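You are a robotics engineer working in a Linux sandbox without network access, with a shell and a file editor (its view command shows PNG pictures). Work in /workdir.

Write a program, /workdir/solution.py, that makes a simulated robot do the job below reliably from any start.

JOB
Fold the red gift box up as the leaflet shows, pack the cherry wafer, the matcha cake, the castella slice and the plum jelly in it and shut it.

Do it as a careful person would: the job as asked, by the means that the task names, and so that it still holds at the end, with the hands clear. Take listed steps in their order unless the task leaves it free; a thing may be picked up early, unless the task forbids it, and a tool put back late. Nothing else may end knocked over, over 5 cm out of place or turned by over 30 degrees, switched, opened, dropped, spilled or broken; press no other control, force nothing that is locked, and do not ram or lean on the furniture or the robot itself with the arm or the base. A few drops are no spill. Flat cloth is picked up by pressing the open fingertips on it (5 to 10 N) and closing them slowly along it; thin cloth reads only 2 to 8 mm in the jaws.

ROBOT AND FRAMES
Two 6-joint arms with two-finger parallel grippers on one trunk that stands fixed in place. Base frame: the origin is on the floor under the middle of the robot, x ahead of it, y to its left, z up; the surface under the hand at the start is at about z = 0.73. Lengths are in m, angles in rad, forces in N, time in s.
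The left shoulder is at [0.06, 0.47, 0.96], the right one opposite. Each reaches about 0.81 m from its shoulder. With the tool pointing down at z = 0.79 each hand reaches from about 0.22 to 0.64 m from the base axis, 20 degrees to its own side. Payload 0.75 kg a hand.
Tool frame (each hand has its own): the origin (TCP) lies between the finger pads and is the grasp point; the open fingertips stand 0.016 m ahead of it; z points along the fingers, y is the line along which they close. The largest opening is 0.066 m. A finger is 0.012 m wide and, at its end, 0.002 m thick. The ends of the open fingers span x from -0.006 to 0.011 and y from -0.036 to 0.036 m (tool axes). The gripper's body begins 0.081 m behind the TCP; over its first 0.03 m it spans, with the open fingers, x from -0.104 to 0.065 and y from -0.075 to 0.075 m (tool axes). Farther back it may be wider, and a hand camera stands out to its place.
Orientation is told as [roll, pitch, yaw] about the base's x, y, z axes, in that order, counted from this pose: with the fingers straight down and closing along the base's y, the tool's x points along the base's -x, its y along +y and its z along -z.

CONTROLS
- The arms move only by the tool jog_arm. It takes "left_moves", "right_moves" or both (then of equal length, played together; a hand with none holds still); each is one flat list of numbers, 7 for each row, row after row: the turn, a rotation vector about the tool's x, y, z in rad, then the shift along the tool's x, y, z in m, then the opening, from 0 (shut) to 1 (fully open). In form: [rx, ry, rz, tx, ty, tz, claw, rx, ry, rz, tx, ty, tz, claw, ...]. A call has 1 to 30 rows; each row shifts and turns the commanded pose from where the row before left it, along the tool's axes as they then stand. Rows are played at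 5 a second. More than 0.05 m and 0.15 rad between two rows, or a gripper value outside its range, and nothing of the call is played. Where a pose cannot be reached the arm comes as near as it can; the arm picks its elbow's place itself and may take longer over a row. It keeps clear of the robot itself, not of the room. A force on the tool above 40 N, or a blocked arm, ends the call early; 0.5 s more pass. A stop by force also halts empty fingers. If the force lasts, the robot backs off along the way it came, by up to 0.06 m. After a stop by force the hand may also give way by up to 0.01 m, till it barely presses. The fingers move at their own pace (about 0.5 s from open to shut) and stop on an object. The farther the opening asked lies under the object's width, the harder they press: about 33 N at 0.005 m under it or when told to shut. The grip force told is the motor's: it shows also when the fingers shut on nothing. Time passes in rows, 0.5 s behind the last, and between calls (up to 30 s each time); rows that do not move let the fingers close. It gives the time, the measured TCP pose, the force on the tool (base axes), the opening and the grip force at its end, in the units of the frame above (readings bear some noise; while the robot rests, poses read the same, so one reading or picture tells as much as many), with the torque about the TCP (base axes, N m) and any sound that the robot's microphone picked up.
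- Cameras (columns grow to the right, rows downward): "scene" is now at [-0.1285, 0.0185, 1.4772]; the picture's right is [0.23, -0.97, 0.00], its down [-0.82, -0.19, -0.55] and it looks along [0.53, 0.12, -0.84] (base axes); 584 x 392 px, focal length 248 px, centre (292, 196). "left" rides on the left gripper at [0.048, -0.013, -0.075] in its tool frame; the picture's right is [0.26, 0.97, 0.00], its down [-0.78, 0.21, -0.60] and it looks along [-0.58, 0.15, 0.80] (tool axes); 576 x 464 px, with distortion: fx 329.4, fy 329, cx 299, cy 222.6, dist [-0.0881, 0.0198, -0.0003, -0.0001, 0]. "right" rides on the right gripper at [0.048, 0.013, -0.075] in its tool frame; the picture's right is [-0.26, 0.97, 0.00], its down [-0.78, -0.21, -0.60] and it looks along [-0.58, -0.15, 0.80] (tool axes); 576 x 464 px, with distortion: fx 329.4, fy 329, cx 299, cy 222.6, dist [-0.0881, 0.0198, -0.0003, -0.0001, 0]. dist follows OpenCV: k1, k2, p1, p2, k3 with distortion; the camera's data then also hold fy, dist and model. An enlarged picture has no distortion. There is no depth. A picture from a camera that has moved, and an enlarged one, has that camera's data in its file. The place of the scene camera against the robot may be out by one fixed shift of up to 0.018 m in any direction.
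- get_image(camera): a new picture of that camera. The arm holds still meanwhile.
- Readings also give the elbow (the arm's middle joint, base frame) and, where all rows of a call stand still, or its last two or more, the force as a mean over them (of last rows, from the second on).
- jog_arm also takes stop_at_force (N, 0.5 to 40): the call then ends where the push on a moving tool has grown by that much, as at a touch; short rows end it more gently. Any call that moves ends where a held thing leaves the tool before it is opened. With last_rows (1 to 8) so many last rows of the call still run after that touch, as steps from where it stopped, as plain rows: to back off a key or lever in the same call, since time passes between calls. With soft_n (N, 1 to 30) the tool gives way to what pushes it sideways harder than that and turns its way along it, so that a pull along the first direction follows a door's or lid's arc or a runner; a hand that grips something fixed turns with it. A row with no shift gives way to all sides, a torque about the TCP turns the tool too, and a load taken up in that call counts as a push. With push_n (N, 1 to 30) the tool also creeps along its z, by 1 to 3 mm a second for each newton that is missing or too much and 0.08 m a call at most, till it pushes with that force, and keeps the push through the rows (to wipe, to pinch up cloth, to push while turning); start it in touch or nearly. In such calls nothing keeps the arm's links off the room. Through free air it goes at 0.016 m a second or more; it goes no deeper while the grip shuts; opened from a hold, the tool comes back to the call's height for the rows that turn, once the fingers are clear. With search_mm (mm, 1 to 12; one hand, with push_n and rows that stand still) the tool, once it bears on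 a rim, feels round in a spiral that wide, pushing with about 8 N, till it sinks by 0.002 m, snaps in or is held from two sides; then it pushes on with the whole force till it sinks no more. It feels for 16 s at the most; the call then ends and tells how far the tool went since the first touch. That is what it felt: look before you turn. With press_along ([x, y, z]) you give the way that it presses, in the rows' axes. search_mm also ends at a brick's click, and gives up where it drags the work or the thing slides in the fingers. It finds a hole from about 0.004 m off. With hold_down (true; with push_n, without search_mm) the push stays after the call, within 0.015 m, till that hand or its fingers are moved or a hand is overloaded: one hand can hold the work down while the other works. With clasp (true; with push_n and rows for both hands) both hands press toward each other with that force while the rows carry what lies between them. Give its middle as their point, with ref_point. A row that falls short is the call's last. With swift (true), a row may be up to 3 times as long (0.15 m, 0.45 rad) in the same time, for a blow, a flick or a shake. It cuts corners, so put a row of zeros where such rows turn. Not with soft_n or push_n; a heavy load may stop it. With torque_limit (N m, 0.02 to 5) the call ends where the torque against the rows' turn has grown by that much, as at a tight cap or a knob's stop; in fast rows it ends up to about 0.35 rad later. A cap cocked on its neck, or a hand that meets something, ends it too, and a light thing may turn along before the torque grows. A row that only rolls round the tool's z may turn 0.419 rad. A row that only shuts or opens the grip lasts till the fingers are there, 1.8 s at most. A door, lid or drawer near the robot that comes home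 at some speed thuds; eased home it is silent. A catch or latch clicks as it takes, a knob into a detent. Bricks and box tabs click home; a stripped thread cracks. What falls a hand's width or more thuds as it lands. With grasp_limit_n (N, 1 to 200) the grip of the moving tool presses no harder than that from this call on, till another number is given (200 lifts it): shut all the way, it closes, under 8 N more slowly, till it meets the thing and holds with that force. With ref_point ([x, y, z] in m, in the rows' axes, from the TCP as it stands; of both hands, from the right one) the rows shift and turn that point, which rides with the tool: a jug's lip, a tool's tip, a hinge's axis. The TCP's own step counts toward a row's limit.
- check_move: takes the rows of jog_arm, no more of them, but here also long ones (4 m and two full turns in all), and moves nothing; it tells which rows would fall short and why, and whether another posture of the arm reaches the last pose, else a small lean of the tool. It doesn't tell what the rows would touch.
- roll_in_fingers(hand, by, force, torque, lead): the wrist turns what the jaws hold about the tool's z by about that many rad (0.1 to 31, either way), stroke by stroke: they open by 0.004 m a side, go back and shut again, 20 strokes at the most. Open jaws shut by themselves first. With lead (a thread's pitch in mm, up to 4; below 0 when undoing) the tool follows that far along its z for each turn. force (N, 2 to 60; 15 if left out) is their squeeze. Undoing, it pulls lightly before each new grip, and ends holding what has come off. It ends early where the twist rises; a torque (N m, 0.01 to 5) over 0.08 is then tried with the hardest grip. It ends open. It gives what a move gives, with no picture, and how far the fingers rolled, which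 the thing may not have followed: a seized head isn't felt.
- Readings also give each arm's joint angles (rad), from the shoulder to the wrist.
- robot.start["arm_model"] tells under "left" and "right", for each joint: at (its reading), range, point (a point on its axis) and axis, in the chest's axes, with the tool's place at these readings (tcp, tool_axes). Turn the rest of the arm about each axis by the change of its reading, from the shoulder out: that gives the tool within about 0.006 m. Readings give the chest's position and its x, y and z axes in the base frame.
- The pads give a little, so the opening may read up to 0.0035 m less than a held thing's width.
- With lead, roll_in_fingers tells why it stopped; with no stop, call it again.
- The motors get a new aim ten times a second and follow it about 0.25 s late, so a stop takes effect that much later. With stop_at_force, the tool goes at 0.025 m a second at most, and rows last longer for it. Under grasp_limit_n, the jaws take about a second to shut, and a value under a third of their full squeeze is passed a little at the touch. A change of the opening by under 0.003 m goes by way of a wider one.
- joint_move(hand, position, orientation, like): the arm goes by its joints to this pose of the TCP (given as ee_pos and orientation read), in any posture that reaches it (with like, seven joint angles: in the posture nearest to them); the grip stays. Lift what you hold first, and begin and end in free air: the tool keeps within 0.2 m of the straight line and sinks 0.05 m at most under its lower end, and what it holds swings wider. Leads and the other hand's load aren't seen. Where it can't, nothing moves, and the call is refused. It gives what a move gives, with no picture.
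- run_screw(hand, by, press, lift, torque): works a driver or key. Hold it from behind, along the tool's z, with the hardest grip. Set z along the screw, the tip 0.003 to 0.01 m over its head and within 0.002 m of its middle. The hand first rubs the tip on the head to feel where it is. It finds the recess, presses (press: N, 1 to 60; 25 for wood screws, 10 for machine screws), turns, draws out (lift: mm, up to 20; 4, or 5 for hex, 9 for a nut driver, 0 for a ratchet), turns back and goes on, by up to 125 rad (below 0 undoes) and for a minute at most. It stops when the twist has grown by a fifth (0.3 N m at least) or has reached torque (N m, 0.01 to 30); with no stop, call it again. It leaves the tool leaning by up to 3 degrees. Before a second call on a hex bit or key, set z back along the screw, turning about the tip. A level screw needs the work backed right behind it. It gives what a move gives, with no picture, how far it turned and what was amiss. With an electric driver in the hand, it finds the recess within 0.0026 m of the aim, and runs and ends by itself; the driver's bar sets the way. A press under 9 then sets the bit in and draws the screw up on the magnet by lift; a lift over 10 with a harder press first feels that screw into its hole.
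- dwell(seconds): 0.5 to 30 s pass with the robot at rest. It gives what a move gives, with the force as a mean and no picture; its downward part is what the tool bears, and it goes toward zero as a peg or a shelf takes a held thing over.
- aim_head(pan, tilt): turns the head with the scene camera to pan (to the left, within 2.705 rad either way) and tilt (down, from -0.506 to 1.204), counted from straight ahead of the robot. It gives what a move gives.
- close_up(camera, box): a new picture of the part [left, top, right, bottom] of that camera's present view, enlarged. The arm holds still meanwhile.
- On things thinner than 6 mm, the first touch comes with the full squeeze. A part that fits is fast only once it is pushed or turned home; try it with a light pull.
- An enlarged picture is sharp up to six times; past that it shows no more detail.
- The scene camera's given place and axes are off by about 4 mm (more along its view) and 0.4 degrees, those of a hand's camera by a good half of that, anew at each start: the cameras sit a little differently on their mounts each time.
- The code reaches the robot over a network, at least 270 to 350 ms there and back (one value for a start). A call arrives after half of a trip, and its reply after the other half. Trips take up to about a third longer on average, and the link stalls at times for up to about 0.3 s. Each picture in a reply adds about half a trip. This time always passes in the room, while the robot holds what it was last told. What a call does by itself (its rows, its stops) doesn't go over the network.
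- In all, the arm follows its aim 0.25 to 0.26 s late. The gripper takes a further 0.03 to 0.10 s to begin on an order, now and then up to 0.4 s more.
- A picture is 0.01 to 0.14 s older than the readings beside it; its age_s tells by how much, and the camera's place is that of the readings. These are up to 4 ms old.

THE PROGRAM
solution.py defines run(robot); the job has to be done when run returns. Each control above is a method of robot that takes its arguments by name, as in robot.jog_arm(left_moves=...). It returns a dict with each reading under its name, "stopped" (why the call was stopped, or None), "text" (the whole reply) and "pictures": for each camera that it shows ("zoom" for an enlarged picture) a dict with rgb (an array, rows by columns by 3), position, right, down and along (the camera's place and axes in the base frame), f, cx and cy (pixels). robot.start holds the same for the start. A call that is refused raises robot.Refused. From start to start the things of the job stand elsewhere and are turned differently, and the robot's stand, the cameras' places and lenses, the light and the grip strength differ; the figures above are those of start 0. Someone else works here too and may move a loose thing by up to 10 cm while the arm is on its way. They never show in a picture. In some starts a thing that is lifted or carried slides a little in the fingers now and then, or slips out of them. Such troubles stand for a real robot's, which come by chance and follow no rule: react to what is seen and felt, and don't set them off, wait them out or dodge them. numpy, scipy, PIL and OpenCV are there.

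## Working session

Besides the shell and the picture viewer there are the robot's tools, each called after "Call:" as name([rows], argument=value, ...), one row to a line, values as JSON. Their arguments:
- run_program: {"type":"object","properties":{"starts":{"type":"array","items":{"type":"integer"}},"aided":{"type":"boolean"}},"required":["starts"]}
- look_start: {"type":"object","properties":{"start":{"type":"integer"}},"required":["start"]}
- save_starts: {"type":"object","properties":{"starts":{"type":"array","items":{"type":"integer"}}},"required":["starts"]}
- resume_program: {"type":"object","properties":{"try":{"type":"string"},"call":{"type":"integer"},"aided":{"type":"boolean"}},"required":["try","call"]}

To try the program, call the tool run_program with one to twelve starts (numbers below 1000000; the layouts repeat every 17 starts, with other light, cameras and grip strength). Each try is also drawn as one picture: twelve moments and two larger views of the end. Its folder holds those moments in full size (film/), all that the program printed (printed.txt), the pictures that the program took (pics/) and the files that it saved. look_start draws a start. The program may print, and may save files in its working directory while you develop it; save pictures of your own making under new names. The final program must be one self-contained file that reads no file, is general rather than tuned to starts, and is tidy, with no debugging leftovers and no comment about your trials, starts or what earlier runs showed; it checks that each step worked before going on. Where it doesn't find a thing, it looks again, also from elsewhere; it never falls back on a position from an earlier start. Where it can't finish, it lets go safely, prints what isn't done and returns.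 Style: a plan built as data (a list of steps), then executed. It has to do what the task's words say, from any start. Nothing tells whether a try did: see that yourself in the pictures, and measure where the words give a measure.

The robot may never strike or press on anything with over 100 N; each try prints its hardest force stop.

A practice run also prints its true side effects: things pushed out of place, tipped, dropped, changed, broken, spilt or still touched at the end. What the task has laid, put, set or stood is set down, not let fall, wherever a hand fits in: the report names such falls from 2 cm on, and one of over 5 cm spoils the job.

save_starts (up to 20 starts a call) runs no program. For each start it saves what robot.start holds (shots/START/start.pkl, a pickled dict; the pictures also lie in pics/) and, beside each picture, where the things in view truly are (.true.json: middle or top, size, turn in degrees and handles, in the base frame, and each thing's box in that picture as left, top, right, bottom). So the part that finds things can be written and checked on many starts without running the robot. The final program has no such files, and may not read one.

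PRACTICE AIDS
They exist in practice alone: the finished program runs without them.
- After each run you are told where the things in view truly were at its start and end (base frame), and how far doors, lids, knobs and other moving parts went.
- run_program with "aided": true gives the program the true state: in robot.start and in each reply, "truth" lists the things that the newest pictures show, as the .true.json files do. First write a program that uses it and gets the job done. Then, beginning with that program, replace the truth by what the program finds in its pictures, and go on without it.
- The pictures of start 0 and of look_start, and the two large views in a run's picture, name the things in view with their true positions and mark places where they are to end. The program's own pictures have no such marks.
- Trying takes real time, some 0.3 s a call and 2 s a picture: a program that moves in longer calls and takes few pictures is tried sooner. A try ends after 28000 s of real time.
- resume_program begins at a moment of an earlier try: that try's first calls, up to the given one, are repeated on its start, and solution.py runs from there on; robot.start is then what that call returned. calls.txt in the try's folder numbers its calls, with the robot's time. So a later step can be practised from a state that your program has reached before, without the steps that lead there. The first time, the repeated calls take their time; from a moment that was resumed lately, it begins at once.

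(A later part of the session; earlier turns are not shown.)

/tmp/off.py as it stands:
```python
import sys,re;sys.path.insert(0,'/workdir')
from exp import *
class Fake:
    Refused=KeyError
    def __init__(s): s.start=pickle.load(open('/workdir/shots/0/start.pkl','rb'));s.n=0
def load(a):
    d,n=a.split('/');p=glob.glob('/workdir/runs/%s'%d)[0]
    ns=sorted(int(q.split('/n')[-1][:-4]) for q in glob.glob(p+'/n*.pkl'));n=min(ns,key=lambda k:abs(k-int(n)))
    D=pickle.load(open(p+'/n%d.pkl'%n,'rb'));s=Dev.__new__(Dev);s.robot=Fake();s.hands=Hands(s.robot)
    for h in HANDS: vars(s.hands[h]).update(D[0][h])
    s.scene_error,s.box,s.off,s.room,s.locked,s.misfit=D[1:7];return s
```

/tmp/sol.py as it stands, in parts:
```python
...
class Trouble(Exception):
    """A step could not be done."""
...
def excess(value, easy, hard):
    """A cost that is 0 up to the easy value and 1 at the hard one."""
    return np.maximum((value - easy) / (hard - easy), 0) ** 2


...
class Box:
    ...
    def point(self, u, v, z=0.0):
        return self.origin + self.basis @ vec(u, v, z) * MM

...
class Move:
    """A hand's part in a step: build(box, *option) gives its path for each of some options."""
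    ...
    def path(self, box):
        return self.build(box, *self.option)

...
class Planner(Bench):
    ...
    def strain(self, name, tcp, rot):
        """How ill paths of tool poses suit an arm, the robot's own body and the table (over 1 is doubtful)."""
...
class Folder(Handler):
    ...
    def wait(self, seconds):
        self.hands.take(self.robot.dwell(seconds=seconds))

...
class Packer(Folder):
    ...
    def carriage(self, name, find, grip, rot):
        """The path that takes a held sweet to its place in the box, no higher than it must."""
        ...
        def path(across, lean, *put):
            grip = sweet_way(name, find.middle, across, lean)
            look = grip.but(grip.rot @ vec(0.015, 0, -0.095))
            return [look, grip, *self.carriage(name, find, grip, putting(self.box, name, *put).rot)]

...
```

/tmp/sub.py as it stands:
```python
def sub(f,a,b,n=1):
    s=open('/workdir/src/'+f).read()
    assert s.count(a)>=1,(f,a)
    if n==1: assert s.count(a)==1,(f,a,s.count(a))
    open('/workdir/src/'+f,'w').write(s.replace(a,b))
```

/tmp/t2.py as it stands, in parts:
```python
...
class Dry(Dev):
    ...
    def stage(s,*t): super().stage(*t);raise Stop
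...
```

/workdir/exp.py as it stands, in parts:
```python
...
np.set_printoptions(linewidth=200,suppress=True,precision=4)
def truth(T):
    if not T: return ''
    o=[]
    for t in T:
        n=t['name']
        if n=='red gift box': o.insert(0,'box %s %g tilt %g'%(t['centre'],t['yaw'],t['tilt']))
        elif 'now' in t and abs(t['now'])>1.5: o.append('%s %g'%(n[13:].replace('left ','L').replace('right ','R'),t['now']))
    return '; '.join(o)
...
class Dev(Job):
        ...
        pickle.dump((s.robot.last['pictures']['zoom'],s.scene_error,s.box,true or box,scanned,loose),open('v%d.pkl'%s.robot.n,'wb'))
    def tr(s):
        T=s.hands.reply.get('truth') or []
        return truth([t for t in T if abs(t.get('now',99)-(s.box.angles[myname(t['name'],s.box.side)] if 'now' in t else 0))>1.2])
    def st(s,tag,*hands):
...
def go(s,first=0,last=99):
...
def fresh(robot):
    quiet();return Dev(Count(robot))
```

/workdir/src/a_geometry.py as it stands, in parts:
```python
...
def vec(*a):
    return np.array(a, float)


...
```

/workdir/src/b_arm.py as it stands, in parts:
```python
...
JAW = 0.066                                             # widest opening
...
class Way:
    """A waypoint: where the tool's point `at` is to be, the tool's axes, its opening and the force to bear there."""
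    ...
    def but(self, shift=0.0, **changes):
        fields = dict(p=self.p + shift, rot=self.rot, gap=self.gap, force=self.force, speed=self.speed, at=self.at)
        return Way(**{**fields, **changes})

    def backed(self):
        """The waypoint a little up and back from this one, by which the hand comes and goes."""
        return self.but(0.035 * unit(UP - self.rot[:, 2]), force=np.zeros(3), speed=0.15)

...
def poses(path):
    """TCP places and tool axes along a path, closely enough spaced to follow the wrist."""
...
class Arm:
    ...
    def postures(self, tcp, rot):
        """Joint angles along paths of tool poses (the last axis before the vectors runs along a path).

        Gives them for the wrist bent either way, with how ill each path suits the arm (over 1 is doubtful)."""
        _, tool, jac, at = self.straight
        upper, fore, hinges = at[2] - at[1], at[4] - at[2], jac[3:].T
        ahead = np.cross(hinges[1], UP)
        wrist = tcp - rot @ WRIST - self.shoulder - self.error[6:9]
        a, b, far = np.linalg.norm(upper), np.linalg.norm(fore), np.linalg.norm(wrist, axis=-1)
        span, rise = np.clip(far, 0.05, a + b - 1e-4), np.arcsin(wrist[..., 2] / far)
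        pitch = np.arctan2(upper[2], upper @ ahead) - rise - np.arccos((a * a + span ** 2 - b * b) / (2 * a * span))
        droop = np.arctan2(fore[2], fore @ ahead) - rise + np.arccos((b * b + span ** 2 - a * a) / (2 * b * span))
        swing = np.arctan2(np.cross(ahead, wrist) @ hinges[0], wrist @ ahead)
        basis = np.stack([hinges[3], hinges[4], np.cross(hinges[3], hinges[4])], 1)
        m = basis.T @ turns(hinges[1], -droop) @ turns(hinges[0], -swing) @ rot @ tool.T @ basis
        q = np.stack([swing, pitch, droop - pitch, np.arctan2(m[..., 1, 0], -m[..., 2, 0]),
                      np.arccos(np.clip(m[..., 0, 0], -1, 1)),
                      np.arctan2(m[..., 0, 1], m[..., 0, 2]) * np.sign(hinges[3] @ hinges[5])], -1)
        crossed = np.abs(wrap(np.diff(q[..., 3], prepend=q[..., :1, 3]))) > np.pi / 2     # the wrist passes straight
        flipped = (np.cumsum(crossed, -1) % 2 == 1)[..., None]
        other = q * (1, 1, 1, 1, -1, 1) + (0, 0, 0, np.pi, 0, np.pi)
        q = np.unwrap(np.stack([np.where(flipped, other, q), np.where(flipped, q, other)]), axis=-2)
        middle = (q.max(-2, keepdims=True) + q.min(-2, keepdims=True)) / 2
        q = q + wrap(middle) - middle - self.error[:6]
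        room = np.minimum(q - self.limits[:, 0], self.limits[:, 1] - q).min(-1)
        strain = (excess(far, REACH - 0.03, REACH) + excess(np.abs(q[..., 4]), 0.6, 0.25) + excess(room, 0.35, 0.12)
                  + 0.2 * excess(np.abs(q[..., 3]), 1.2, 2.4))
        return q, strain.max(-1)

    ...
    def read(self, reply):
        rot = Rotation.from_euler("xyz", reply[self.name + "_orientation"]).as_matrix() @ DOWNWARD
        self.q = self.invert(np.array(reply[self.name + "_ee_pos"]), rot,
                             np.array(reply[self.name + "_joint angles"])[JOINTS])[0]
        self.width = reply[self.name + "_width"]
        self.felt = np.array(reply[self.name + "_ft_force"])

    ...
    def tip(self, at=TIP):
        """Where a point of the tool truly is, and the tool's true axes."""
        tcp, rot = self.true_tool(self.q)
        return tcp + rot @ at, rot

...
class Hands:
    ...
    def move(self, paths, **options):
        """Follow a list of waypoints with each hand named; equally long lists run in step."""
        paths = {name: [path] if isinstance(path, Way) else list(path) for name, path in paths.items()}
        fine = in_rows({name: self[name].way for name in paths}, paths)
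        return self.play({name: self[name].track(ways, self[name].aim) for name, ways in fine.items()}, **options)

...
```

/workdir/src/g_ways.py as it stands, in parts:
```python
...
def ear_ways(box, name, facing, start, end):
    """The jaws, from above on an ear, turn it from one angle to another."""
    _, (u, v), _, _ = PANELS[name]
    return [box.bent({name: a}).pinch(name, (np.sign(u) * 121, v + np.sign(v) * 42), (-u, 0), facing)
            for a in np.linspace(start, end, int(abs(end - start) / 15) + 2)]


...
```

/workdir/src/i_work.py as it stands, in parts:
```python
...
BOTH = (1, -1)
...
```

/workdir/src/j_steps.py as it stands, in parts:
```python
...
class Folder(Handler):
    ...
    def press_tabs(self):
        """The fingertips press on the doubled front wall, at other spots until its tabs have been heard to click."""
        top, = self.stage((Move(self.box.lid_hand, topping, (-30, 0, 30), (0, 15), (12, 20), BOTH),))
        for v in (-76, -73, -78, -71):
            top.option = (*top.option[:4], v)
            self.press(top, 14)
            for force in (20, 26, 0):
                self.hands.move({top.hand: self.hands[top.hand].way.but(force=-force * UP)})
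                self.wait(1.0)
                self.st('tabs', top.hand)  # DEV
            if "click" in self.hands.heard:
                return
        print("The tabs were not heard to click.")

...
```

```bash
cd /workdir; python3 - <<'E'
import sys;sys.path.insert(0,'/tmp')
from sub import sub
sub('j_steps.py','''        top, = self.stage((Move(self.box.lid_hand, topping, (-30, 0, 30), (0, 15), (12, 20), BOTH),))
''','''        top, = self.stage(*([Move(name, topping, (-50, 0, 50), (0, 20), (-15, 0, 15), BOTH)] for name in HANDS))
''')
E
cat > /tmp/t3.py <<'E'
import sys,time,json;sys.path.insert(0,'/tmp')
from off import *
s=load('079_start20/236')
print(s.box.angles)
for place in [(0.34,-0.16,-15),(0.34,-0.04,5),(0.38,-0.06,0),(0.36,-0.02,-15),(0.36,0.04,-30)]:
  s.box=s.box.at(vec(*place)*(1,1,1/57.3))
  for hand in HANDS:
    for facing in BOTH:
        P=ear_ways(s.box,'far back ear',facing,s.box.angles['far back ear'],158)
        tcp,rot=poses([P[0].backed(),*P,P[-1].backed()]);arm=s.hands[hand]
        q,st=arm.postures(tcp,rot);k=st.argmin()
        far=np.linalg.norm(tcp-rot@WRIST-arm.shoulder,axis=1)
        print(place,hand,facing,np.round(st,1),round(float(s.strain(hand,tcp,rot)),1),'far',np.round([far[0],far[1:-1].max(),far[-1]],3),'q6',np.round([q[k,:,5].min(),q[k,:,5].max()],2),'q5',np.round(abs(q[k,:,4]).min(),2))
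print(arm.limits)
E
python3 /tmp/t3.py
```

```text
{'floor': 0.0, 'front wall': np.float64(2.189921489004669), 'wall top': np.float64(-2.738116955436897), 'inner wall': np.float64(2.1152972977522024), 'back wall': np.float64(2.9062007563673307), 'lid': np.float64(-2.7831489673515937), 'flap': np.float64(-1.0222274106918252), 'near side': np.float64(82.95131179804093), 'near front ear': np.float64(85.16108281095346), 'near back ear': np.float64(84.89226786371313), 'near wing': np.float64(0.9525586234396961), 'far side': np.float64(90.17613810312383), 'far front ear': np.float64(85.67052630545233), 'far back ear': np.float64(-31.396880808617283), 'far wing': np.float64(-0.5958562628554348)}
(0.34, -0.16, -15) left 1 [32.7 88.5] 32.7 far [0.692 0.71  0.712] q6 [-1.42  1.99] q5 1.58
(0.34, -0.16, -15) left -1 [88.4 35.1] 35.1 far [0.692 0.712 0.714] q6 [-1.43  2.  ] q5 1.56
(0.34, -0.16, -15) right 1 [3.1 9.2] 3.1 far [0.572 0.57  0.495] q6 [-0.24  3.08] q5 0.98
(0.34, -0.16, -15) right -1 [8.8 5.3] 5.3 far [0.578 0.576 0.489] q6 [-0.24  3.08] q5 0.94
(0.34, -0.04, 5) left 1 [ 1.8 51.1] 1.8 far [0.547 0.581 0.583] q6 [-1.2   2.23] q5 1.07
(0.34, -0.04, 5) left -1 [51.2  6.7] 6.7 far [0.545 0.584 0.586] q6 [-1.21  2.24] q5 1.03
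(0.34, -0.04, 5) right 1 [19.6 20.5] 19.6 far [0.672 0.67  0.597] q6 [-0.39  2.94] q5 1.38
(0.34, -0.04, 5) right -1 [21.2 22.1] 21.2 far [0.678 0.676 0.591] q6 [-3.54 -0.2 ] q5 1.34
(0.38, -0.06, 0) left 1 [11.1 61.7] 11.1 far [0.603 0.629 0.631] q6 [-1.31  2.11] q5 1.27
(0.38, -0.06, 0) left -1 [61.6 13.1] 13.1 far [0.602 0.632 0.633] q6 [-1.32  2.12] q5 1.22
(0.38, -0.06, 0) right 1 [21.5 22.5] 21.5 far [0.679 0.677 0.603] q6 [-0.39  2.94] q5 1.44
(0.38, -0.06, 0) right -1 [23.2 24.2] 23.2 far [0.685 0.683 0.598] q6 [-3.53 -0.2 ] q5 1.39
(0.36, -0.02, -15) left 1 [ 7.7 81.2] 7.7 far [0.601 0.607 0.609] q6 [-1.59  1.85] q5 1.22
(0.36, -0.02, -15) left -1 [81.5  9.3] 9.3 far [0.602 0.608 0.61 ] q6 [-1.6   1.86] q5 1.17
(0.36, -0.02, -15) right 1 [25.4 25.1] 25.1 far [0.688 0.686 0.61 ] q6 [-3.24  0.07] q5 1.56
(0.36, -0.02, -15) right -1 [26.  27.7] 26.0 far [0.694 0.692 0.604] q6 [-3.24  0.06] q5 1.48
(0.36, 0.04, -30) left 1 [ 4.5 75.7] 4.5 far [0.598 0.596 0.582] q6 [-1.89  1.54] q5 1.16
(0.36, 0.04, -30) left -1 [75.9  8.2] 8.2 far [0.601 0.599 0.582] q6 [-1.9   1.55] q5 1.11
(0.36, 0.04, -30) right 1 [40.7 34.6] 34.6 far [0.715 0.716 0.641] q6 [-2.94  0.33] q5 1.56
(0.36, 0.04, -30) right -1 [36.3 43.2] 36.3 far [0.72  0.722 0.635] q6 [-2.94  0.33] q5 1.59
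[[-3.0543  3.0543]
 [-1.8151  1.2217]
 [ 0.0349  3.1067]
 [-3.0543  3.0543]
 [-1.8326  2.1991]
 [-3.0543  3.0543]]
```

```bash
cd /workdir; python3 - <<'E'
import sys;sys.path.insert(0,'/tmp')
from sub import sub
sub('b_arm.py','''                  + 0.2 * excess(np.abs(q[..., 3]), 1.2, 2.4))''','''                  + excess(room, 0.12, 0.05) + 0.2 * excess(np.abs(q[..., 3]), 1.2, 2.4))''')
s=open('exp.py').read()
s=s.replace('''    def tr(s):''','''    drops=None
    def carry(s,hand,name,find,rot):
        if s.drops and s.failures==0 and name in s.drops:
            arm=s.hands[hand];*over,place=s.carriage(name,find,Way(*arm.tip()),rot)
            s.hands.move({hand:over},carrying=True)
            p=s.box.point(*s.drops[name]);w=arm.way.but(p=vec(*p[:2],arm.way.p[2]))
            s.hands.move({hand:[w,w]},carrying=True);s.hands.move({hand:[w.but(gap=JAW)]*4});s.wait(1.0)
            raise Trouble('DROPPED on purpose')
        return super().carry(hand,name,find,rot)
    def tr(s):''')
s=s.replace("elif 'now' in t and","elif n in SW and SW[n]: o.append('%s %s %g tilt %g'%(n[:6],t['centre'],t['yaw'],t['tilt']))\n        elif 'now' in t and").replace("def truth(T):","SW={}\ndef truth(T):")
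s=s.replace("return truth([t for t in T if abs(t.get('now',99)","return truth([t for t in T if abs(t.get('now',99)")
open('exp.py','w').write(s)
E
python3 - <<'E'
import json
for t in json.load(open('/workdir/shots/0/pics/000_scene.true.json')) if isinstance(json.load(open('/workdir/shots/0/pics/000_scene.true.json')),list) else []:
    if 'now' not in t: print(t)
E
ls shots/0 shots/0/pics
```

```text
shots/0:
pics
start.pkl

shots/0/pics:
000_left.json
000_left.png
000_left.true.json
000_right.json
000_right.png
000_right.true.json
000_scene.json
000_scene.png
000_scene.true.json
```

```bash
cd /workdir; python3 - <<'E'
import pickle
d=pickle.load(open('/workdir/shots/0/start.pkl','rb'))
import json
j=json.load(open('/workdir/shots/0/pics/000_scene.true.json'))
T=j if isinstance(j,list) else [v for v in j.values() if isinstance(v,list)][0]
for t in T:
    if 'now' not in t: print(t)
E
```

```text
{'name': 'red gift box', 'centre': [0.409, -0.128, 0.731], 'size': [0.183, 0.163, 0.003], 'yaw': 7.0, 'tilt': 0, 'foot_top_z': [0.73, 0.733], 'box': [342, 171, 391, 219]}
{'name': 'cherry wafer', 'centre': [0.332, 0.405, 0.743], 'size': [0.052, 0.052, 0.019], 'yaw': -75.0, 'tilt': 0, 'foot_top_z': [0.734, 0.753], 'box': [207, 174, 224, 188]}
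{'name': 'red gift box inside', 'top': [0.409, -0.127, 0.733], 'size': [0.156, 0.126], 'yaw': 7.0}
{'name': 'matcha cake', 'centre': [0.465, -0.408, 0.743], 'size': [0.04, 0.06, 0.019], 'yaw': 78.0, 'tilt': 0, 'foot_top_z': [0.734, 0.753], 'box': [440, 185, 455, 204]}
{'name': 'castella slice', 'centre': [0.43, 0.426, 0.743], 'size': [0.038, 0.062, 0.019], 'yaw': -80.0, 'tilt': 0, 'foot_top_z': [0.734, 0.753], 'box': [214, 152, 227, 168]}
{'name': 'plum jelly', 'centre': [0.366, -0.395, 0.743], 'size': [0.046, 0.046, 0.019], 'yaw': 87.0, 'tilt': 0, 'foot_top_z': [0.734, 0.753], 'box': [438, 210, 455, 226]}
```

```bash
cd /workdir; python3 - <<'E'
s=open('exp.py').read()
s=s.replace('''    drops=None
''','''    drops=None
    def find_sweet(s,name):
        SW.clear();SW[name]=True;return super().find_sweet(name)
''')
open('exp.py','w').write(s)
E
grep -n "Packer\.\(pack\|carry\)" src/*.py
cat > solution.py <<'E'
import sys,os;sys.path.insert(0,'/workdir')
from exp import *
DROPS={34:{'cherry wafer':(-35,-62,0),'castella slice':(36,-66,0),'plum jelly':(80,30,0)},
       37:{'matcha cake':(-35,-60,0),'castella slice':(82,20,0),'plum jelly':(30,-95,0)},
       45:{'cherry wafer':(-78,0,0),'matcha cake':(-100,10,0),'castella slice':(36,-70,0)},
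       39:{'cherry wafer':(0,150,0),'matcha cake':(30,-68,0),'plum jelly':(-20,30,0)}}
def run(robot):
    s=fresh(robot);s.drops=DROPS.get(int(os.getcwd().split('start')[-1]))
    go(s)
E
python3 -c "import solution"; rm -rf src/__pycache__
```

```text
src/l_run.py:22:    return Step("pack the " + name, Packer.pack, (name,), (), lambda job: job.packed(name))
```

Call:
run_program(starts=[23,27,32,33,35,43,41,46,34,37,45,39], aided=true)

```text
start 23: the program ran to its end; ended at 1550 s after 573 calls; force stops 0; side effects: none; picture: runs/080_start23/film.png
truly, at the start (base frame, m): red gift box middle [0.454, -0.016, 0.731], turned 5.0 degrees; cherry wafer middle [0.376, 0.439, 0.743], turned -66.0 degrees; red gift box inside top [0.454, -0.014, 0.733], turned 5.0 degrees; matcha cake middle [0.369, -0.412, 0.743], turned 13.0 degrees; castella slice middle [0.469, 0.476, 0.743], turned -71.0 degrees; plum jelly middle [0.341, -0.316, 0.743], turned 22.0 degrees; red gift box left lid wing middle [0.329, 0.183, 0.731], turned to 0.0 degrees (shut 90.0, open 0.0); red gift box lid middle [0.434, 0.19, 0.731], turned to 0.0 degrees (shut 90.0, open 0.0); red gift box left back ear middle [0.329, 0.078, 0.731], turned to 0.0 degrees (shut 90.0, open 0.0); red gift box back wall middle [0.444, 0.09, 0.731], turned to -0.0 degrees (shut 90.0, open 0.0); red gift box lid flap middle [0.425, 0.285, 0.731], turned to 0.0 degrees (shut 90.0, open 0.0); red gift box left front ear middle [0.349, -0.134, 0.731], turned to -0.0 degrees (shut 90.0, open 0.0); red gift box right lid wing middle [0.539, 0.203, 0.731], turned to 0.0 degrees (shut 90.0, open 0.0); red gift box left side middle [0.339, -0.027, 0.731], turned to 0.0 degrees (shut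 90.0, open 0.0); red gift box right back ear middle [0.559, 0.1, 0.731], turned to 0.0 degrees (shut 90.0, open 0.0); red gift box front wall middle [0.464, -0.121, 0.731], turned to -0.0 degrees (shut 90.0, open 0.0)
truly, at the end (base frame, m): red gift box middle [0.338, -0.044, 0.731], turned 5.0 degrees; cherry wafer middle [0.298, -0.009, 0.742], turned -84.0 degrees; matcha cake middle [0.302, -0.075, 0.742], turned 4.0 degrees; castella slice middle [0.37, -0.011, 0.742], turned 5.0 degrees; brown sweets tray middle [0.355, -0.364, 0.737], turned 17.0 degrees; black sweets tray middle [0.423, 0.458, 0.737], turned -69.0 degrees; red gift box wall top middle [0.345, -0.123, 0.779], turned to 93.3 degrees (shut 90.0, open 0.0); red gift box front wall middle [0.345, -0.126, 0.756], turned to 89.4 degrees (shut 90.0, open 0.0); red gift box inner wall middle [0.345, -0.119, 0.755], turned to 85.9 degrees (shut 90.0, open 0.0); red gift box lid flap middle [0.344, -0.114, 0.753], turned to 84.8 degrees (shut 90.0, open 0.0); red gift box left side middle [0.247, -0.052, 0.756], turned to 89.9 degrees (shut 90.0, open 0.0); red gift box lid middle [0.338, -0.037, 0.776], turned to 94.8 degrees (shut 90.0, open 0.0); red gift box left lid wing middle [0.253, -0.047, 0.758], turned to 96.9 degrees (shut 90.0, open 0.0)
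truly, parts that move: red gift box left lid wing turns from 90 (shut) to 0 (open) degrees: 0 at the start, 0 to 163.3 on the way, 96.9 at the end; red gift box lid turns from 90 (shut) to 0 (open) degrees: 0 at the start, -1.9 to 94.8 on the way, 94.8 at the end; red gift box left back ear turns from 90 (shut) to 0 (open) degrees: 0 at the start, -62.7 to 158.2 on the way, 89.4 at the end; red gift box back wall turns from 90 (shut) to 0 (open) degrees: -0 at the start, -4 to 90.6 on the way, 87.6 at the end; red gift box lid flap turns from 90 (shut) to 0 (open) degrees: 0 at the start, 0 to 107.4 on the way, 84.8 at the end; red gift box left front ear turns from 90 (shut) to 0 (open) degrees: -0 at the start, -64 to 145.6 on the way, 89.6 at the end; red gift box right lid wing turns from 90 (shut) to 0 (open) degrees: 0 at the start, 0 to 161.9 on the way, 96.5 at the end; red gift box left side turns from 90 (shut) to 0 (open) degrees: 0 at the start, -0.2 to 156.3 on the way, 89.9 at the end

start 27: the program ran to its end; ended at 1676 s after 609 calls; force stops 0; side effects: none; picture: runs/080_start27/film.png
truly, at the start (base frame, m): red gift box middle [0.446, -0.025, 0.731], turned -3.0 degrees; cherry wafer middle [0.512, 0.417, 0.743], turned 68.0 degrees; red gift box inside top [0.446, -0.024, 0.733], turned -3.0 degrees; matcha cake middle [0.345, -0.326, 0.743], turned -107.0 degrees; castella slice middle [0.422, 0.459, 0.743], turned 63.0 degrees; plum jelly middle [0.443, -0.348, 0.743], turned -98.0 degrees; red gift box wall top middle [0.438, -0.158, 0.731], turned to -0.0 degrees (shut 90.0, open 0.0); red gift box inner wall middle [0.436, -0.185, 0.731], turned to 0.0 degrees (shut 90.0, open 0.0); red gift box front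 wall middle [0.439, -0.131, 0.731], turned to -0.0 degrees (shut 90.0, open 0.0); red gift box left lid wing middle [0.353, 0.19, 0.731], turned to 0.0 degrees (shut 90.0, open 0.0); red gift box left front ear middle [0.324, -0.126, 0.731], turned to -0.0 degrees (shut 90.0, open 0.0); red gift box lid middle [0.458, 0.181, 0.731], turned to 0.0 degrees (shut 90.0, open 0.0); red gift box left back ear middle [0.337, 0.087, 0.731], turned to 0.0 degrees (shut 90.0, open 0.0); red gift box back wall middle [0.452, 0.08, 0.731], turned to -0.0 degrees (shut 90.0, open 0.0); red gift box lid flap middle [0.464, 0.276, 0.731], turned to 0.0 degrees (shut 90.0, open 0.0); red gift box left side middle [0.33, -0.018, 0.731], turned to 0.0 degrees (shut 90.0, open 0.0)
truly, at the end (base frame, m): red gift box middle [0.387, -0.037, 0.731], turned 8.0 degrees; cherry wafer middle [0.346, -0.005, 0.742], turned 98.0 degrees; matcha cake middle [0.354, -0.07, 0.742], turned -172.0 degrees; castella slice middle [0.417, -0.002, 0.742], turned -172.0 degrees; brown sweets tray middle [0.394, -0.337, 0.737], turned -103.0 degrees; black sweets tray middle [0.467, 0.438, 0.737], turned 65.0 degrees; red gift box wall top middle [0.398, -0.115, 0.779], turned to 90.7 degrees (shut 90.0, open 0.0); red gift box front wall middle [0.399, -0.119, 0.756], turned to 89.4 degrees (shut 90.0, open 0.0); red gift box inner wall middle [0.398, -0.111, 0.756], turned to 88.5 degrees (shut 90.0, open 0.0); red gift box lid flap middle [0.397, -0.107, 0.755], turned to 85.7 degrees (shut 90.0, open 0.0); red gift box left side middle [0.297, -0.05, 0.756], turned to 89.7 degrees (shut 90.0, open 0.0); red gift box left lid wing middle [0.303, -0.045, 0.759], turned to 97.4 degrees (shut 90.0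, open 0.0)
truly, parts that move: red gift box wall top turns from 90 (shut) to 0 (open) degrees: -0 at the start, -0.2 to 97.5 on the way, 90.7 at the end; red gift box inner wall turns from 90 (shut) to 0 (open) degrees: 0 at the start, 0 to 103 on the way, 88.5 at the end; red gift box front wall turns from 90 (shut) to 0 (open) degrees: -0 at the start, -1 to 90.7 on the way, 89.4 at the end; red gift box left lid wing turns from 90 (shut) to 0 (open) degrees: 0 at the start, 0 to 165.4 on the way, 97.4 at the end; red gift box left front ear turns from 90 (shut) to 0 (open) degrees: -0 at the start, -58.8 to 145.9 on the way, 89.6 at the end; red gift box lid turns from 90 (shut) to 0 (open) degrees: 0 at the start, -1.9 to 94.1 on the way, 94.1 at the end; red gift box left back ear turns from 90 (shut) to 0 (open) degrees: 0 at the start, -58.7 to 157 on the way, 90.5 at the end; red gift box back wall turns from 90 (shut) to 0 (open) degrees: -0 at the start, -3.5 to 90.6 on the way, 87.6 at the end

start 32: the program ran to its end; ended at 1806 s after 646 calls; force stops 0; side effects: none; picture: runs/080_start32/film.png
truly, at the start (base frame, m): red gift box middle [0.447, -0.081, 0.731], turned -2.0 degrees; cherry wafer middle [0.467, 0.34, 0.743], turned -72.0 degrees; red gift box inside top [0.447, -0.08, 0.733], turned -2.0 degrees; matcha cake middle [0.51, -0.421, 0.743], turned -89.0 degrees; castella slice middle [0.563, 0.366, 0.743], turned -77.0 degrees; plum jelly middle [0.61, -0.411, 0.743], turned -80.0 degrees; red gift box left front ear middle [0.328, -0.185, 0.731], turned to -0.0 degrees (shut 90.0, open 0.0); red gift box front wall middle [0.444, -0.187, 0.731], turned to -0.0 degrees (shut 90.0, open 0.0);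 red gift box wall top middle [0.443, -0.214, 0.731], turned to -0.0 degrees (shut 90.0, open 0.0); red gift box inner wall middle [0.442, -0.241, 0.731], turned to 0.0 degrees (shut 90.0, open 0.0); red gift box left side middle [0.331, -0.078, 0.731], turned to 0.0 degrees (shut 90.0, open 0.0); red gift box right front ear middle [0.559, -0.192, 0.731], turned to -0.0 degrees (shut 90.0, open 0.0); red gift box left back ear middle [0.335, 0.027, 0.731], turned to 0.0 degrees (shut 90.0, open 0.0); red gift box left lid wing middle [0.348, 0.131, 0.731], turned to 0.0 degrees (shut 90.0, open 0.0); red gift box right side middle [0.563, -0.085, 0.731], turned to 0.0 degrees (shut 90.0, open 0.0); red gift box back wall middle [0.45, 0.024, 0.731], turned to -0.0 degrees (shut 90.0, open 0.0)
truly, at the end (base frame, m): red gift box middle [0.404, -0.06, 0.731], turned 4.0 degrees; cherry wafer middle [0.365, -0.018, 0.742], turned -89.0 degrees; red gift box inside top [0.404, -0.058, 0.733], turned 4.0 degrees; matcha cake middle [0.366, -0.083, 0.742], turned -177.0 degrees; castella slice middle [0.438, -0.019, 0.742], turned -178.0 degrees; plum jelly middle [0.433, -0.086, 0.742], turned -88.0 degrees; black sweets tray middle [0.515, 0.353, 0.737], turned -75.0 degrees; brown sweets tray middle [0.56, -0.416, 0.737], turned -85.0 degrees; red gift box wall top middle [0.41, -0.138, 0.78], turned to 90.3 degrees (shut 90.0, open 0.0); red gift box front wall middle [0.411, -0.141, 0.756], turned to 89.4 degrees (shut 90.0, open 0.0); red gift box inner wall middle [0.41, -0.134, 0.756], turned to 88.9 degrees (shut 90.0, open 0.0); red gift box lid flap middle [0.41, -0.13, 0.753], turned to 84.8 degrees (shut 90.0, open 0.0); red gift box right front ear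 middle [0.472, -0.133, 0.756], turned to 89.6 degrees (shut 90.0, open 0.0); red gift box left side middle [0.313, -0.067, 0.756], turned to 89.6 degrees (shut 90.0, open 0.0); red gift box left lid wing middle [0.317, -0.062, 0.758], turned to 90.6 degrees (shut 90.0, open 0.0); red gift box lid middle [0.404, -0.053, 0.776], turned to 94.9 degrees (shut 90.0, open 0.0)
truly, parts that move: red gift box left front ear turns from 90 (shut) to 0 (open) degrees: -0 at the start, -61.4 to 146.1 on the way, 89.6 at the end; red gift box front wall turns from 90 (shut) to 0 (open) degrees: -0 at the start, -0.1 to 90.3 on the way, 89.4 at the end; red gift box wall top turns from 90 (shut) to 0 (open) degrees: -0 at the start, -0.2 to 96.6 on the way, 90.3 at the end; red gift box inner wall turns from 90 (shut) to 0 (open) degrees: 0 at the start, 0 to 104.8 on the way, 88.9 at the end; red gift box left side turns from 90 (shut) to 0 (open) degrees: 0 at the start, -0.2 to 155.5 on the way, 89.6 at the end; red gift box right front ear turns from 90 (shut) to 0 (open) degrees: -0 at the start, -30.5 to 145.4 on the way, 89.6 at the end; red gift box left back ear turns from 90 (shut) to 0 (open) degrees: 0 at the start, -61.3 to 157.6 on the way, 89.6 at the end; red gift box left lid wing turns from 90 (shut) to 0 (open) degrees: 0 at the start, 0 to 165 on the way, 90.6 at the end

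start 33: the program ran to its end; ended at 1577 s after 572 calls; force stops 0; side effects: none; picture: runs/080_start33/film.png
truly, at the start (base frame, m): red gift box middle [0.454, -0.033, 0.731], turned -2.0 degrees; cherry wafer middle [0.415, 0.379, 0.743], turned 87.0 degrees; red gift box inside top [0.454, -0.031, 0.733], turned -2.0 degrees; matcha cake middle [0.459, -0.363, 0.743], turned -79.0 degrees; castella slice middle [0.315, 0.39, 0.743], turned 82.0 degrees; plum jelly middle [0.555, -0.337, 0.743], turned -70.0 degrees; red gift box left lid wing middle [0.355, 0.18, 0.731], turned to 0.0 degrees (shut 90.0, open 0.0); red gift box lid middle [0.46, 0.173, 0.731], turned to 0.0 degrees (shut 90.0, open 0.0); red gift box left back ear middle [0.342, 0.076, 0.731], turned to 0.0 degrees (shut 90.0, open 0.0); red gift box lid flap middle [0.463, 0.269, 0.731], turned to 0.0 degrees (shut 90.0, open 0.0); red gift box back wall middle [0.457, 0.073, 0.731], turned to -0.0 degrees (shut 90.0, open 0.0); red gift box left front ear middle [0.336, -0.137, 0.731], turned to -0.0 degrees (shut 90.0, open 0.0); red gift box left side middle [0.339, -0.029, 0.731], turned to 0.0 degrees (shut 90.0, open 0.0); red gift box right lid wing middle [0.566, 0.173, 0.731], turned to 0.0 degrees (shut 90.0, open 0.0); red gift box front wall middle [0.451, -0.139, 0.731], turned to -0.0 degrees (shut 90.0, open 0.0); red gift box wall top middle [0.45, -0.166, 0.731], turned to -0.0 degrees (shut 90.0, open 0.0)
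truly, at the end (base frame, m): red gift box middle [0.374, -0.012, 0.731], turned 20.0 degrees; cherry wafer middle [0.415, 0.379, 0.743], turned 87.0 degrees; red gift box inside top [0.373, -0.01, 0.733], turned 20.0 degrees; matcha cake middle [0.459, -0.363, 0.743], turned -79.0 degrees; castella slice middle [0.315, 0.39, 0.743], turned 82.0 degrees; plum jelly middle [0.555, -0.337, 0.743], turned -70.0 degrees; black sweets tray middle [0.365, 0.385, 0.737], turned 84.0 degrees; red gift box lid flap middle [0.271, 0.273, 0.732], turned to 0.3 degrees (shut 90.0, open 0.0); red gift box right lid wing middle [0.392, 0.218, 0.748], turned to 62.7 degrees (shut 90.0, open 0.0); brown sweets tray middle [0.507, -0.35, 0.737], turned -75.0 degrees; red gift box lid middle [0.304, 0.182, 0.732], turned to -0.7 degrees (shut 90.0, open 0.0); red gift box left lid wing middle [0.223, 0.156, 0.75], turned to 96.6 degrees (shut 90.0, open 0.0); red gift box wall top middle [0.413, -0.12, 0.77], turned to 36.9 degrees (shut 90.0, open 0.0); red gift box left front ear middle [0.342, -0.108, 0.755], turned to 87.1 degrees (shut 90.0, open 0.0); red gift box inner wall middle [0.406, -0.1, 0.784], turned to 69.0 degrees (shut 90.0, open 0.0); red gift box front wall middle [0.407, -0.104, 0.749], turned to 46.7 degrees (shut 90.0, open 0.0)
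truly, parts that move: red gift box left lid wing turns from 90 (shut) to 0 (open) degrees: 0 at the start, 0 to 163.3 on the way, 96.6 at the end; red gift box lid turns from 90 (shut) to 0 (open) degrees: 0 at the start, -1.9 to 5.7 on the way, -0.7 at the end; red gift box left back ear turns from 90 (shut) to 0 (open) degrees: 0 at the start, -53.9 to 158.5 on the way, 92.2 at the end; red gift box lid flap turns from 90 (shut) to 0 (open) degrees: 0 at the start, 0 to 0.4 on the way, 0.3 at the end; red gift box back wall turns from 90 (shut) to 0 (open) degrees: -0 at the start, -4.5 to 20.6 on the way, 0.5 at the end; red gift box left front ear turns from 90 (shut) to 0 (open) degrees: -0 at the start, -53.9 to 145.7 on the way, 87.1 at the end; red gift box left side turns from 90 (shut) to 0 (open) degrees: 0 at the start, -0.2 to 153.3 on the way, 90.1 at the end; red gift box right lid wing turns from 90 (shut) to 0 (open) degrees: 0 at the start, 0 to 108.8 on the way, 62.7 at the end

start 35: the program ran to its end; ended at 1742 s after 638 calls; force stops 0; side effects: none; picture: runs/080_start35/film.png
truly, at the start (base frame, m): red gift box middle [0.452, -0.024, 0.731], turned 13.0 degrees; cherry wafer middle [0.396, 0.444, 0.743], turned -32.0 degrees; red gift box inside top [0.452, -0.023, 0.733], turned 13.0 degrees; matcha cake middle [0.349, -0.32, 0.743], turned 177.0 degrees; castella slice middle [0.454, 0.525, 0.743], turned -37.0 degrees; plum jelly middle [0.351, -0.42, 0.743], turned -174.0 degrees; red gift box lid flap middle [0.386, 0.27, 0.731], turned to 0.0 degrees (shut 90.0, open 0.0); red gift box lid middle [0.407, 0.177, 0.731], turned to 0.0 degrees (shut 90.0, open 0.0); red gift box left lid wing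 middle [0.303, 0.157, 0.731], turned to 0.0 degrees (shut 90.0, open 0.0); red gift box left side middle [0.34, -0.05, 0.731], turned to 0.0 degrees (shut 90.0, open 0.0); red gift box left front ear middle [0.363, -0.155, 0.731], turned to -0.0 degrees (shut 90.0, open 0.0); red gift box right lid wing middle [0.509, 0.203, 0.731], turned to 0.0 degrees (shut 90.0, open 0.0); red gift box back wall middle [0.429, 0.079, 0.731], turned to -0.0 degrees (shut 90.0, open 0.0); red gift box front wall middle [0.476, -0.128, 0.731], turned to -0.0 degrees (shut 90.0, open 0.0); red gift box wall top middle [0.482, -0.154, 0.731], turned to -0.0 degrees (shut 90.0, open 0.0); red gift box left back ear middle [0.317, 0.053, 0.731], turned to 0.0 degrees (shut 90.0, open 0.0)
truly, at the end (base frame, m): red gift box middle [0.353, -0.07, 0.731], turned 5.0 degrees; cherry wafer middle [0.313, -0.033, 0.742], turned 5.0 degrees; matcha cake middle [0.319, -0.099, 0.742], turned -178.0 degrees; castella slice middle [0.382, -0.036, 0.742], turned 4.0 degrees; brown sweets tray middle [0.35, -0.37, 0.737], turned -179.0 degrees; black sweets tray middle [0.425, 0.484, 0.737], turned -35.0 degrees; red gift box wall top middle [0.359, -0.148, 0.78], turned to 89.2 degrees (shut 90.0, open 0.0); red gift box front wall middle [0.359, -0.151, 0.756], turned to 89.4 degrees (shut 90.0, open 0.0); red gift box inner wall middle [0.359, -0.144, 0.756], turned to 90.0 degrees (shut 90.0, open 0.0); red gift box lid flap middle [0.358, -0.139, 0.753], turned to 84.8 degrees (shut 90.0, open 0.0); red gift box left side middle [0.261, -0.077, 0.756], turned to 89.7 degrees (shut 90.0, open 0.0); red gift box lid middle [0.352, -0.063, 0.776], turned to 94.9 degrees (shut 90.0, open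 0.0); red gift box left lid wing middle [0.268, -0.072, 0.758], turned to 97.3 degrees (shut 90.0, open 0.0)
truly, parts that move: red gift box lid flap turns from 90 (shut) to 0 (open) degrees: 0 at the start, 0 to 105.9 on the way, 84.8 at the end; red gift box lid turns from 90 (shut) to 0 (open) degrees: 0 at the start, -2.1 to 94.9 on the way, 94.9 at the end; red gift box left lid wing turns from 90 (shut) to 0 (open) degrees: 0 at the start, 0 to 164.3 on the way, 97.3 at the end; red gift box left side turns from 90 (shut) to 0 (open) degrees: 0 at the start, -0.1 to 153.1 on the way, 89.7 at the end; red gift box left front ear turns from 90 (shut) to 0 (open) degrees: -0 at the start, -53.1 to 145.4 on the way, 89.6 at the end; red gift box right lid wing turns from 90 (shut) to 0 (open) degrees: 0 at the start, 0 to 160.1 on the way, 95.3 at the end; red gift box back wall turns from 90 (shut) to 0 (open) degrees: -0 at the start, -3.8 to 89.6 on the way, 87.6 at the end; red gift box front wall turns from 90 (shut) to 0 (open) degrees: -0 at the start, -0.5 to 90.6 on the way, 89.4 at the end

start 43: the program ran to its end; ended at 1588 s after 569 calls; force stops 0; side effects: none; picture: runs/080_start43/film.png
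truly, at the start (base frame, m): red gift box middle [0.469, -0.018, 0.731], turned -158.0 degrees; cherry wafer middle [0.405, 0.279, 0.743], turned -22.0 degrees; red gift box inside top [0.47, -0.019, 0.733], turned -158.0 degrees; matcha cake middle [0.345, -0.562, 0.743], turned -15.0 degrees; castella slice middle [0.447, 0.37, 0.743], turned -27.0 degrees; plum jelly middle [0.364, -0.464, 0.743], turned -6.0 degrees; red gift box inner wall middle [0.41, 0.131, 0.731], turned to -0.0 degrees (shut 90.0, open 0.0); red gift box wall top middle [0.42, 0.106, 0.731], turned to -0.0 degrees (shut 90.0, open 0.0); red gift box front wall middle [0.43, 0.081, 0.731], turned to -0.0 degrees (shut 90.0, open 0.0); red gift box right front ear middle [0.322, 0.04, 0.731], turned to -0.0 degrees (shut 90.0, open 0.0); red gift box left front ear middle [0.537, 0.124, 0.731], turned to -0.0 degrees (shut 90.0, open 0.0); black sweets tray middle [0.426, 0.324, 0.737], turned -25.0 degrees; red gift box right side middle [0.361, -0.06, 0.731], turned to 0.0 degrees (shut 90.0, open 0.0); red gift box right lid wing middle [0.448, -0.251, 0.731], turned to 0.0 degrees (shut 90.0, open 0.0); red gift box left side middle [0.577, 0.025, 0.731], turned to 0.0 degrees (shut 90.0, open 0.0); red gift box right back ear middle [0.4, -0.158, 0.731], turned to 0.0 degrees (shut 90.0, open 0.0)
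truly, at the end (base frame, m): red gift box middle [0.39, 0.059, 0.731], turned 173.0 degrees; cherry wafer middle [0.362, 0.097, 0.742], turned -6.0 degrees; red gift box inside top [0.389, 0.057, 0.733], turned 173.0 degrees; matcha cake middle [0.351, 0.034, 0.742], turned -7.0 degrees; castella slice middle [0.43, 0.085, 0.742], turned -7.0 degrees; brown sweets tray middle [0.354, -0.513, 0.737], turned -11.0 degrees; black sweets tray middle [0.426, 0.324, 0.737], turned -25.0 degrees; red gift box wall top middle [0.399, 0.137, 0.78], turned to 90.5 degrees (shut 90.0, open 0.0); red gift box front wall middle [0.399, 0.14, 0.756], turned to 89.4 degrees (shut 90.0, open 0.0); red gift box inner wall middle [0.398, 0.133, 0.756], turned to 88.7 degrees (shut 90.0, open 0.0); red gift box lid flap middle [0.398, 0.129, 0.753], turned to 84.7 degrees (shut 90.0, open 0.0); red gift box right side middle [0.299, 0.07, 0.756], turned to 89.7 degrees (shut 90.0, open 0.0); red gift box right lid wing middle [0.303, 0.064, 0.758], turned to 90.2 degrees (shut 90.0, open 0.0); red gift box lid middle [0.389, 0.052, 0.776], turned to 94.9 degrees (shut 90.0, open 0.0)
truly, parts that move: red gift box inner wall turns from 90 (shut) to 0 (open) degrees: -0 at the start, -0 to 102.7 on the way, 88.7 at the end; red gift box wall top turns from 90 (shut) to 0 (open) degrees: -0 at the start, -0.2 to 97.6 on the way, 90.5 at the end; red gift box front wall turns from 90 (shut) to 0 (open) degrees: -0 at the start, -1.9 to 90.5 on the way, 89.4 at the end; red gift box right front ear turns from 90 (shut) to 0 (open) degrees: -0 at the start, -48.7 to 146.1 on the way, 89.6 at the end; red gift box left front ear turns from 90 (shut) to 0 (open) degrees: -0 at the start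, -70.8 to 145.4 on the way, 89.6 at the end; red gift box right side turns from 90 (shut) to 0 (open) degrees: 0 at the start, -0.3 to 151.9 on the way, 89.7 at the end; red gift box right lid wing turns from 90 (shut) to 0 (open) degrees: 0 at the start, 0 to 164.5 on the way, 90.2 at the end; red gift box left side turns from 90 (shut) to 0 (open) degrees: 0 at the start, -0.1 to 158.4 on the way, 89.7 at the end

start 41: the program ran to its end; ended at 1796 s after 661 calls; force stops 0; side effects: none; picture: runs/080_start41/film.png
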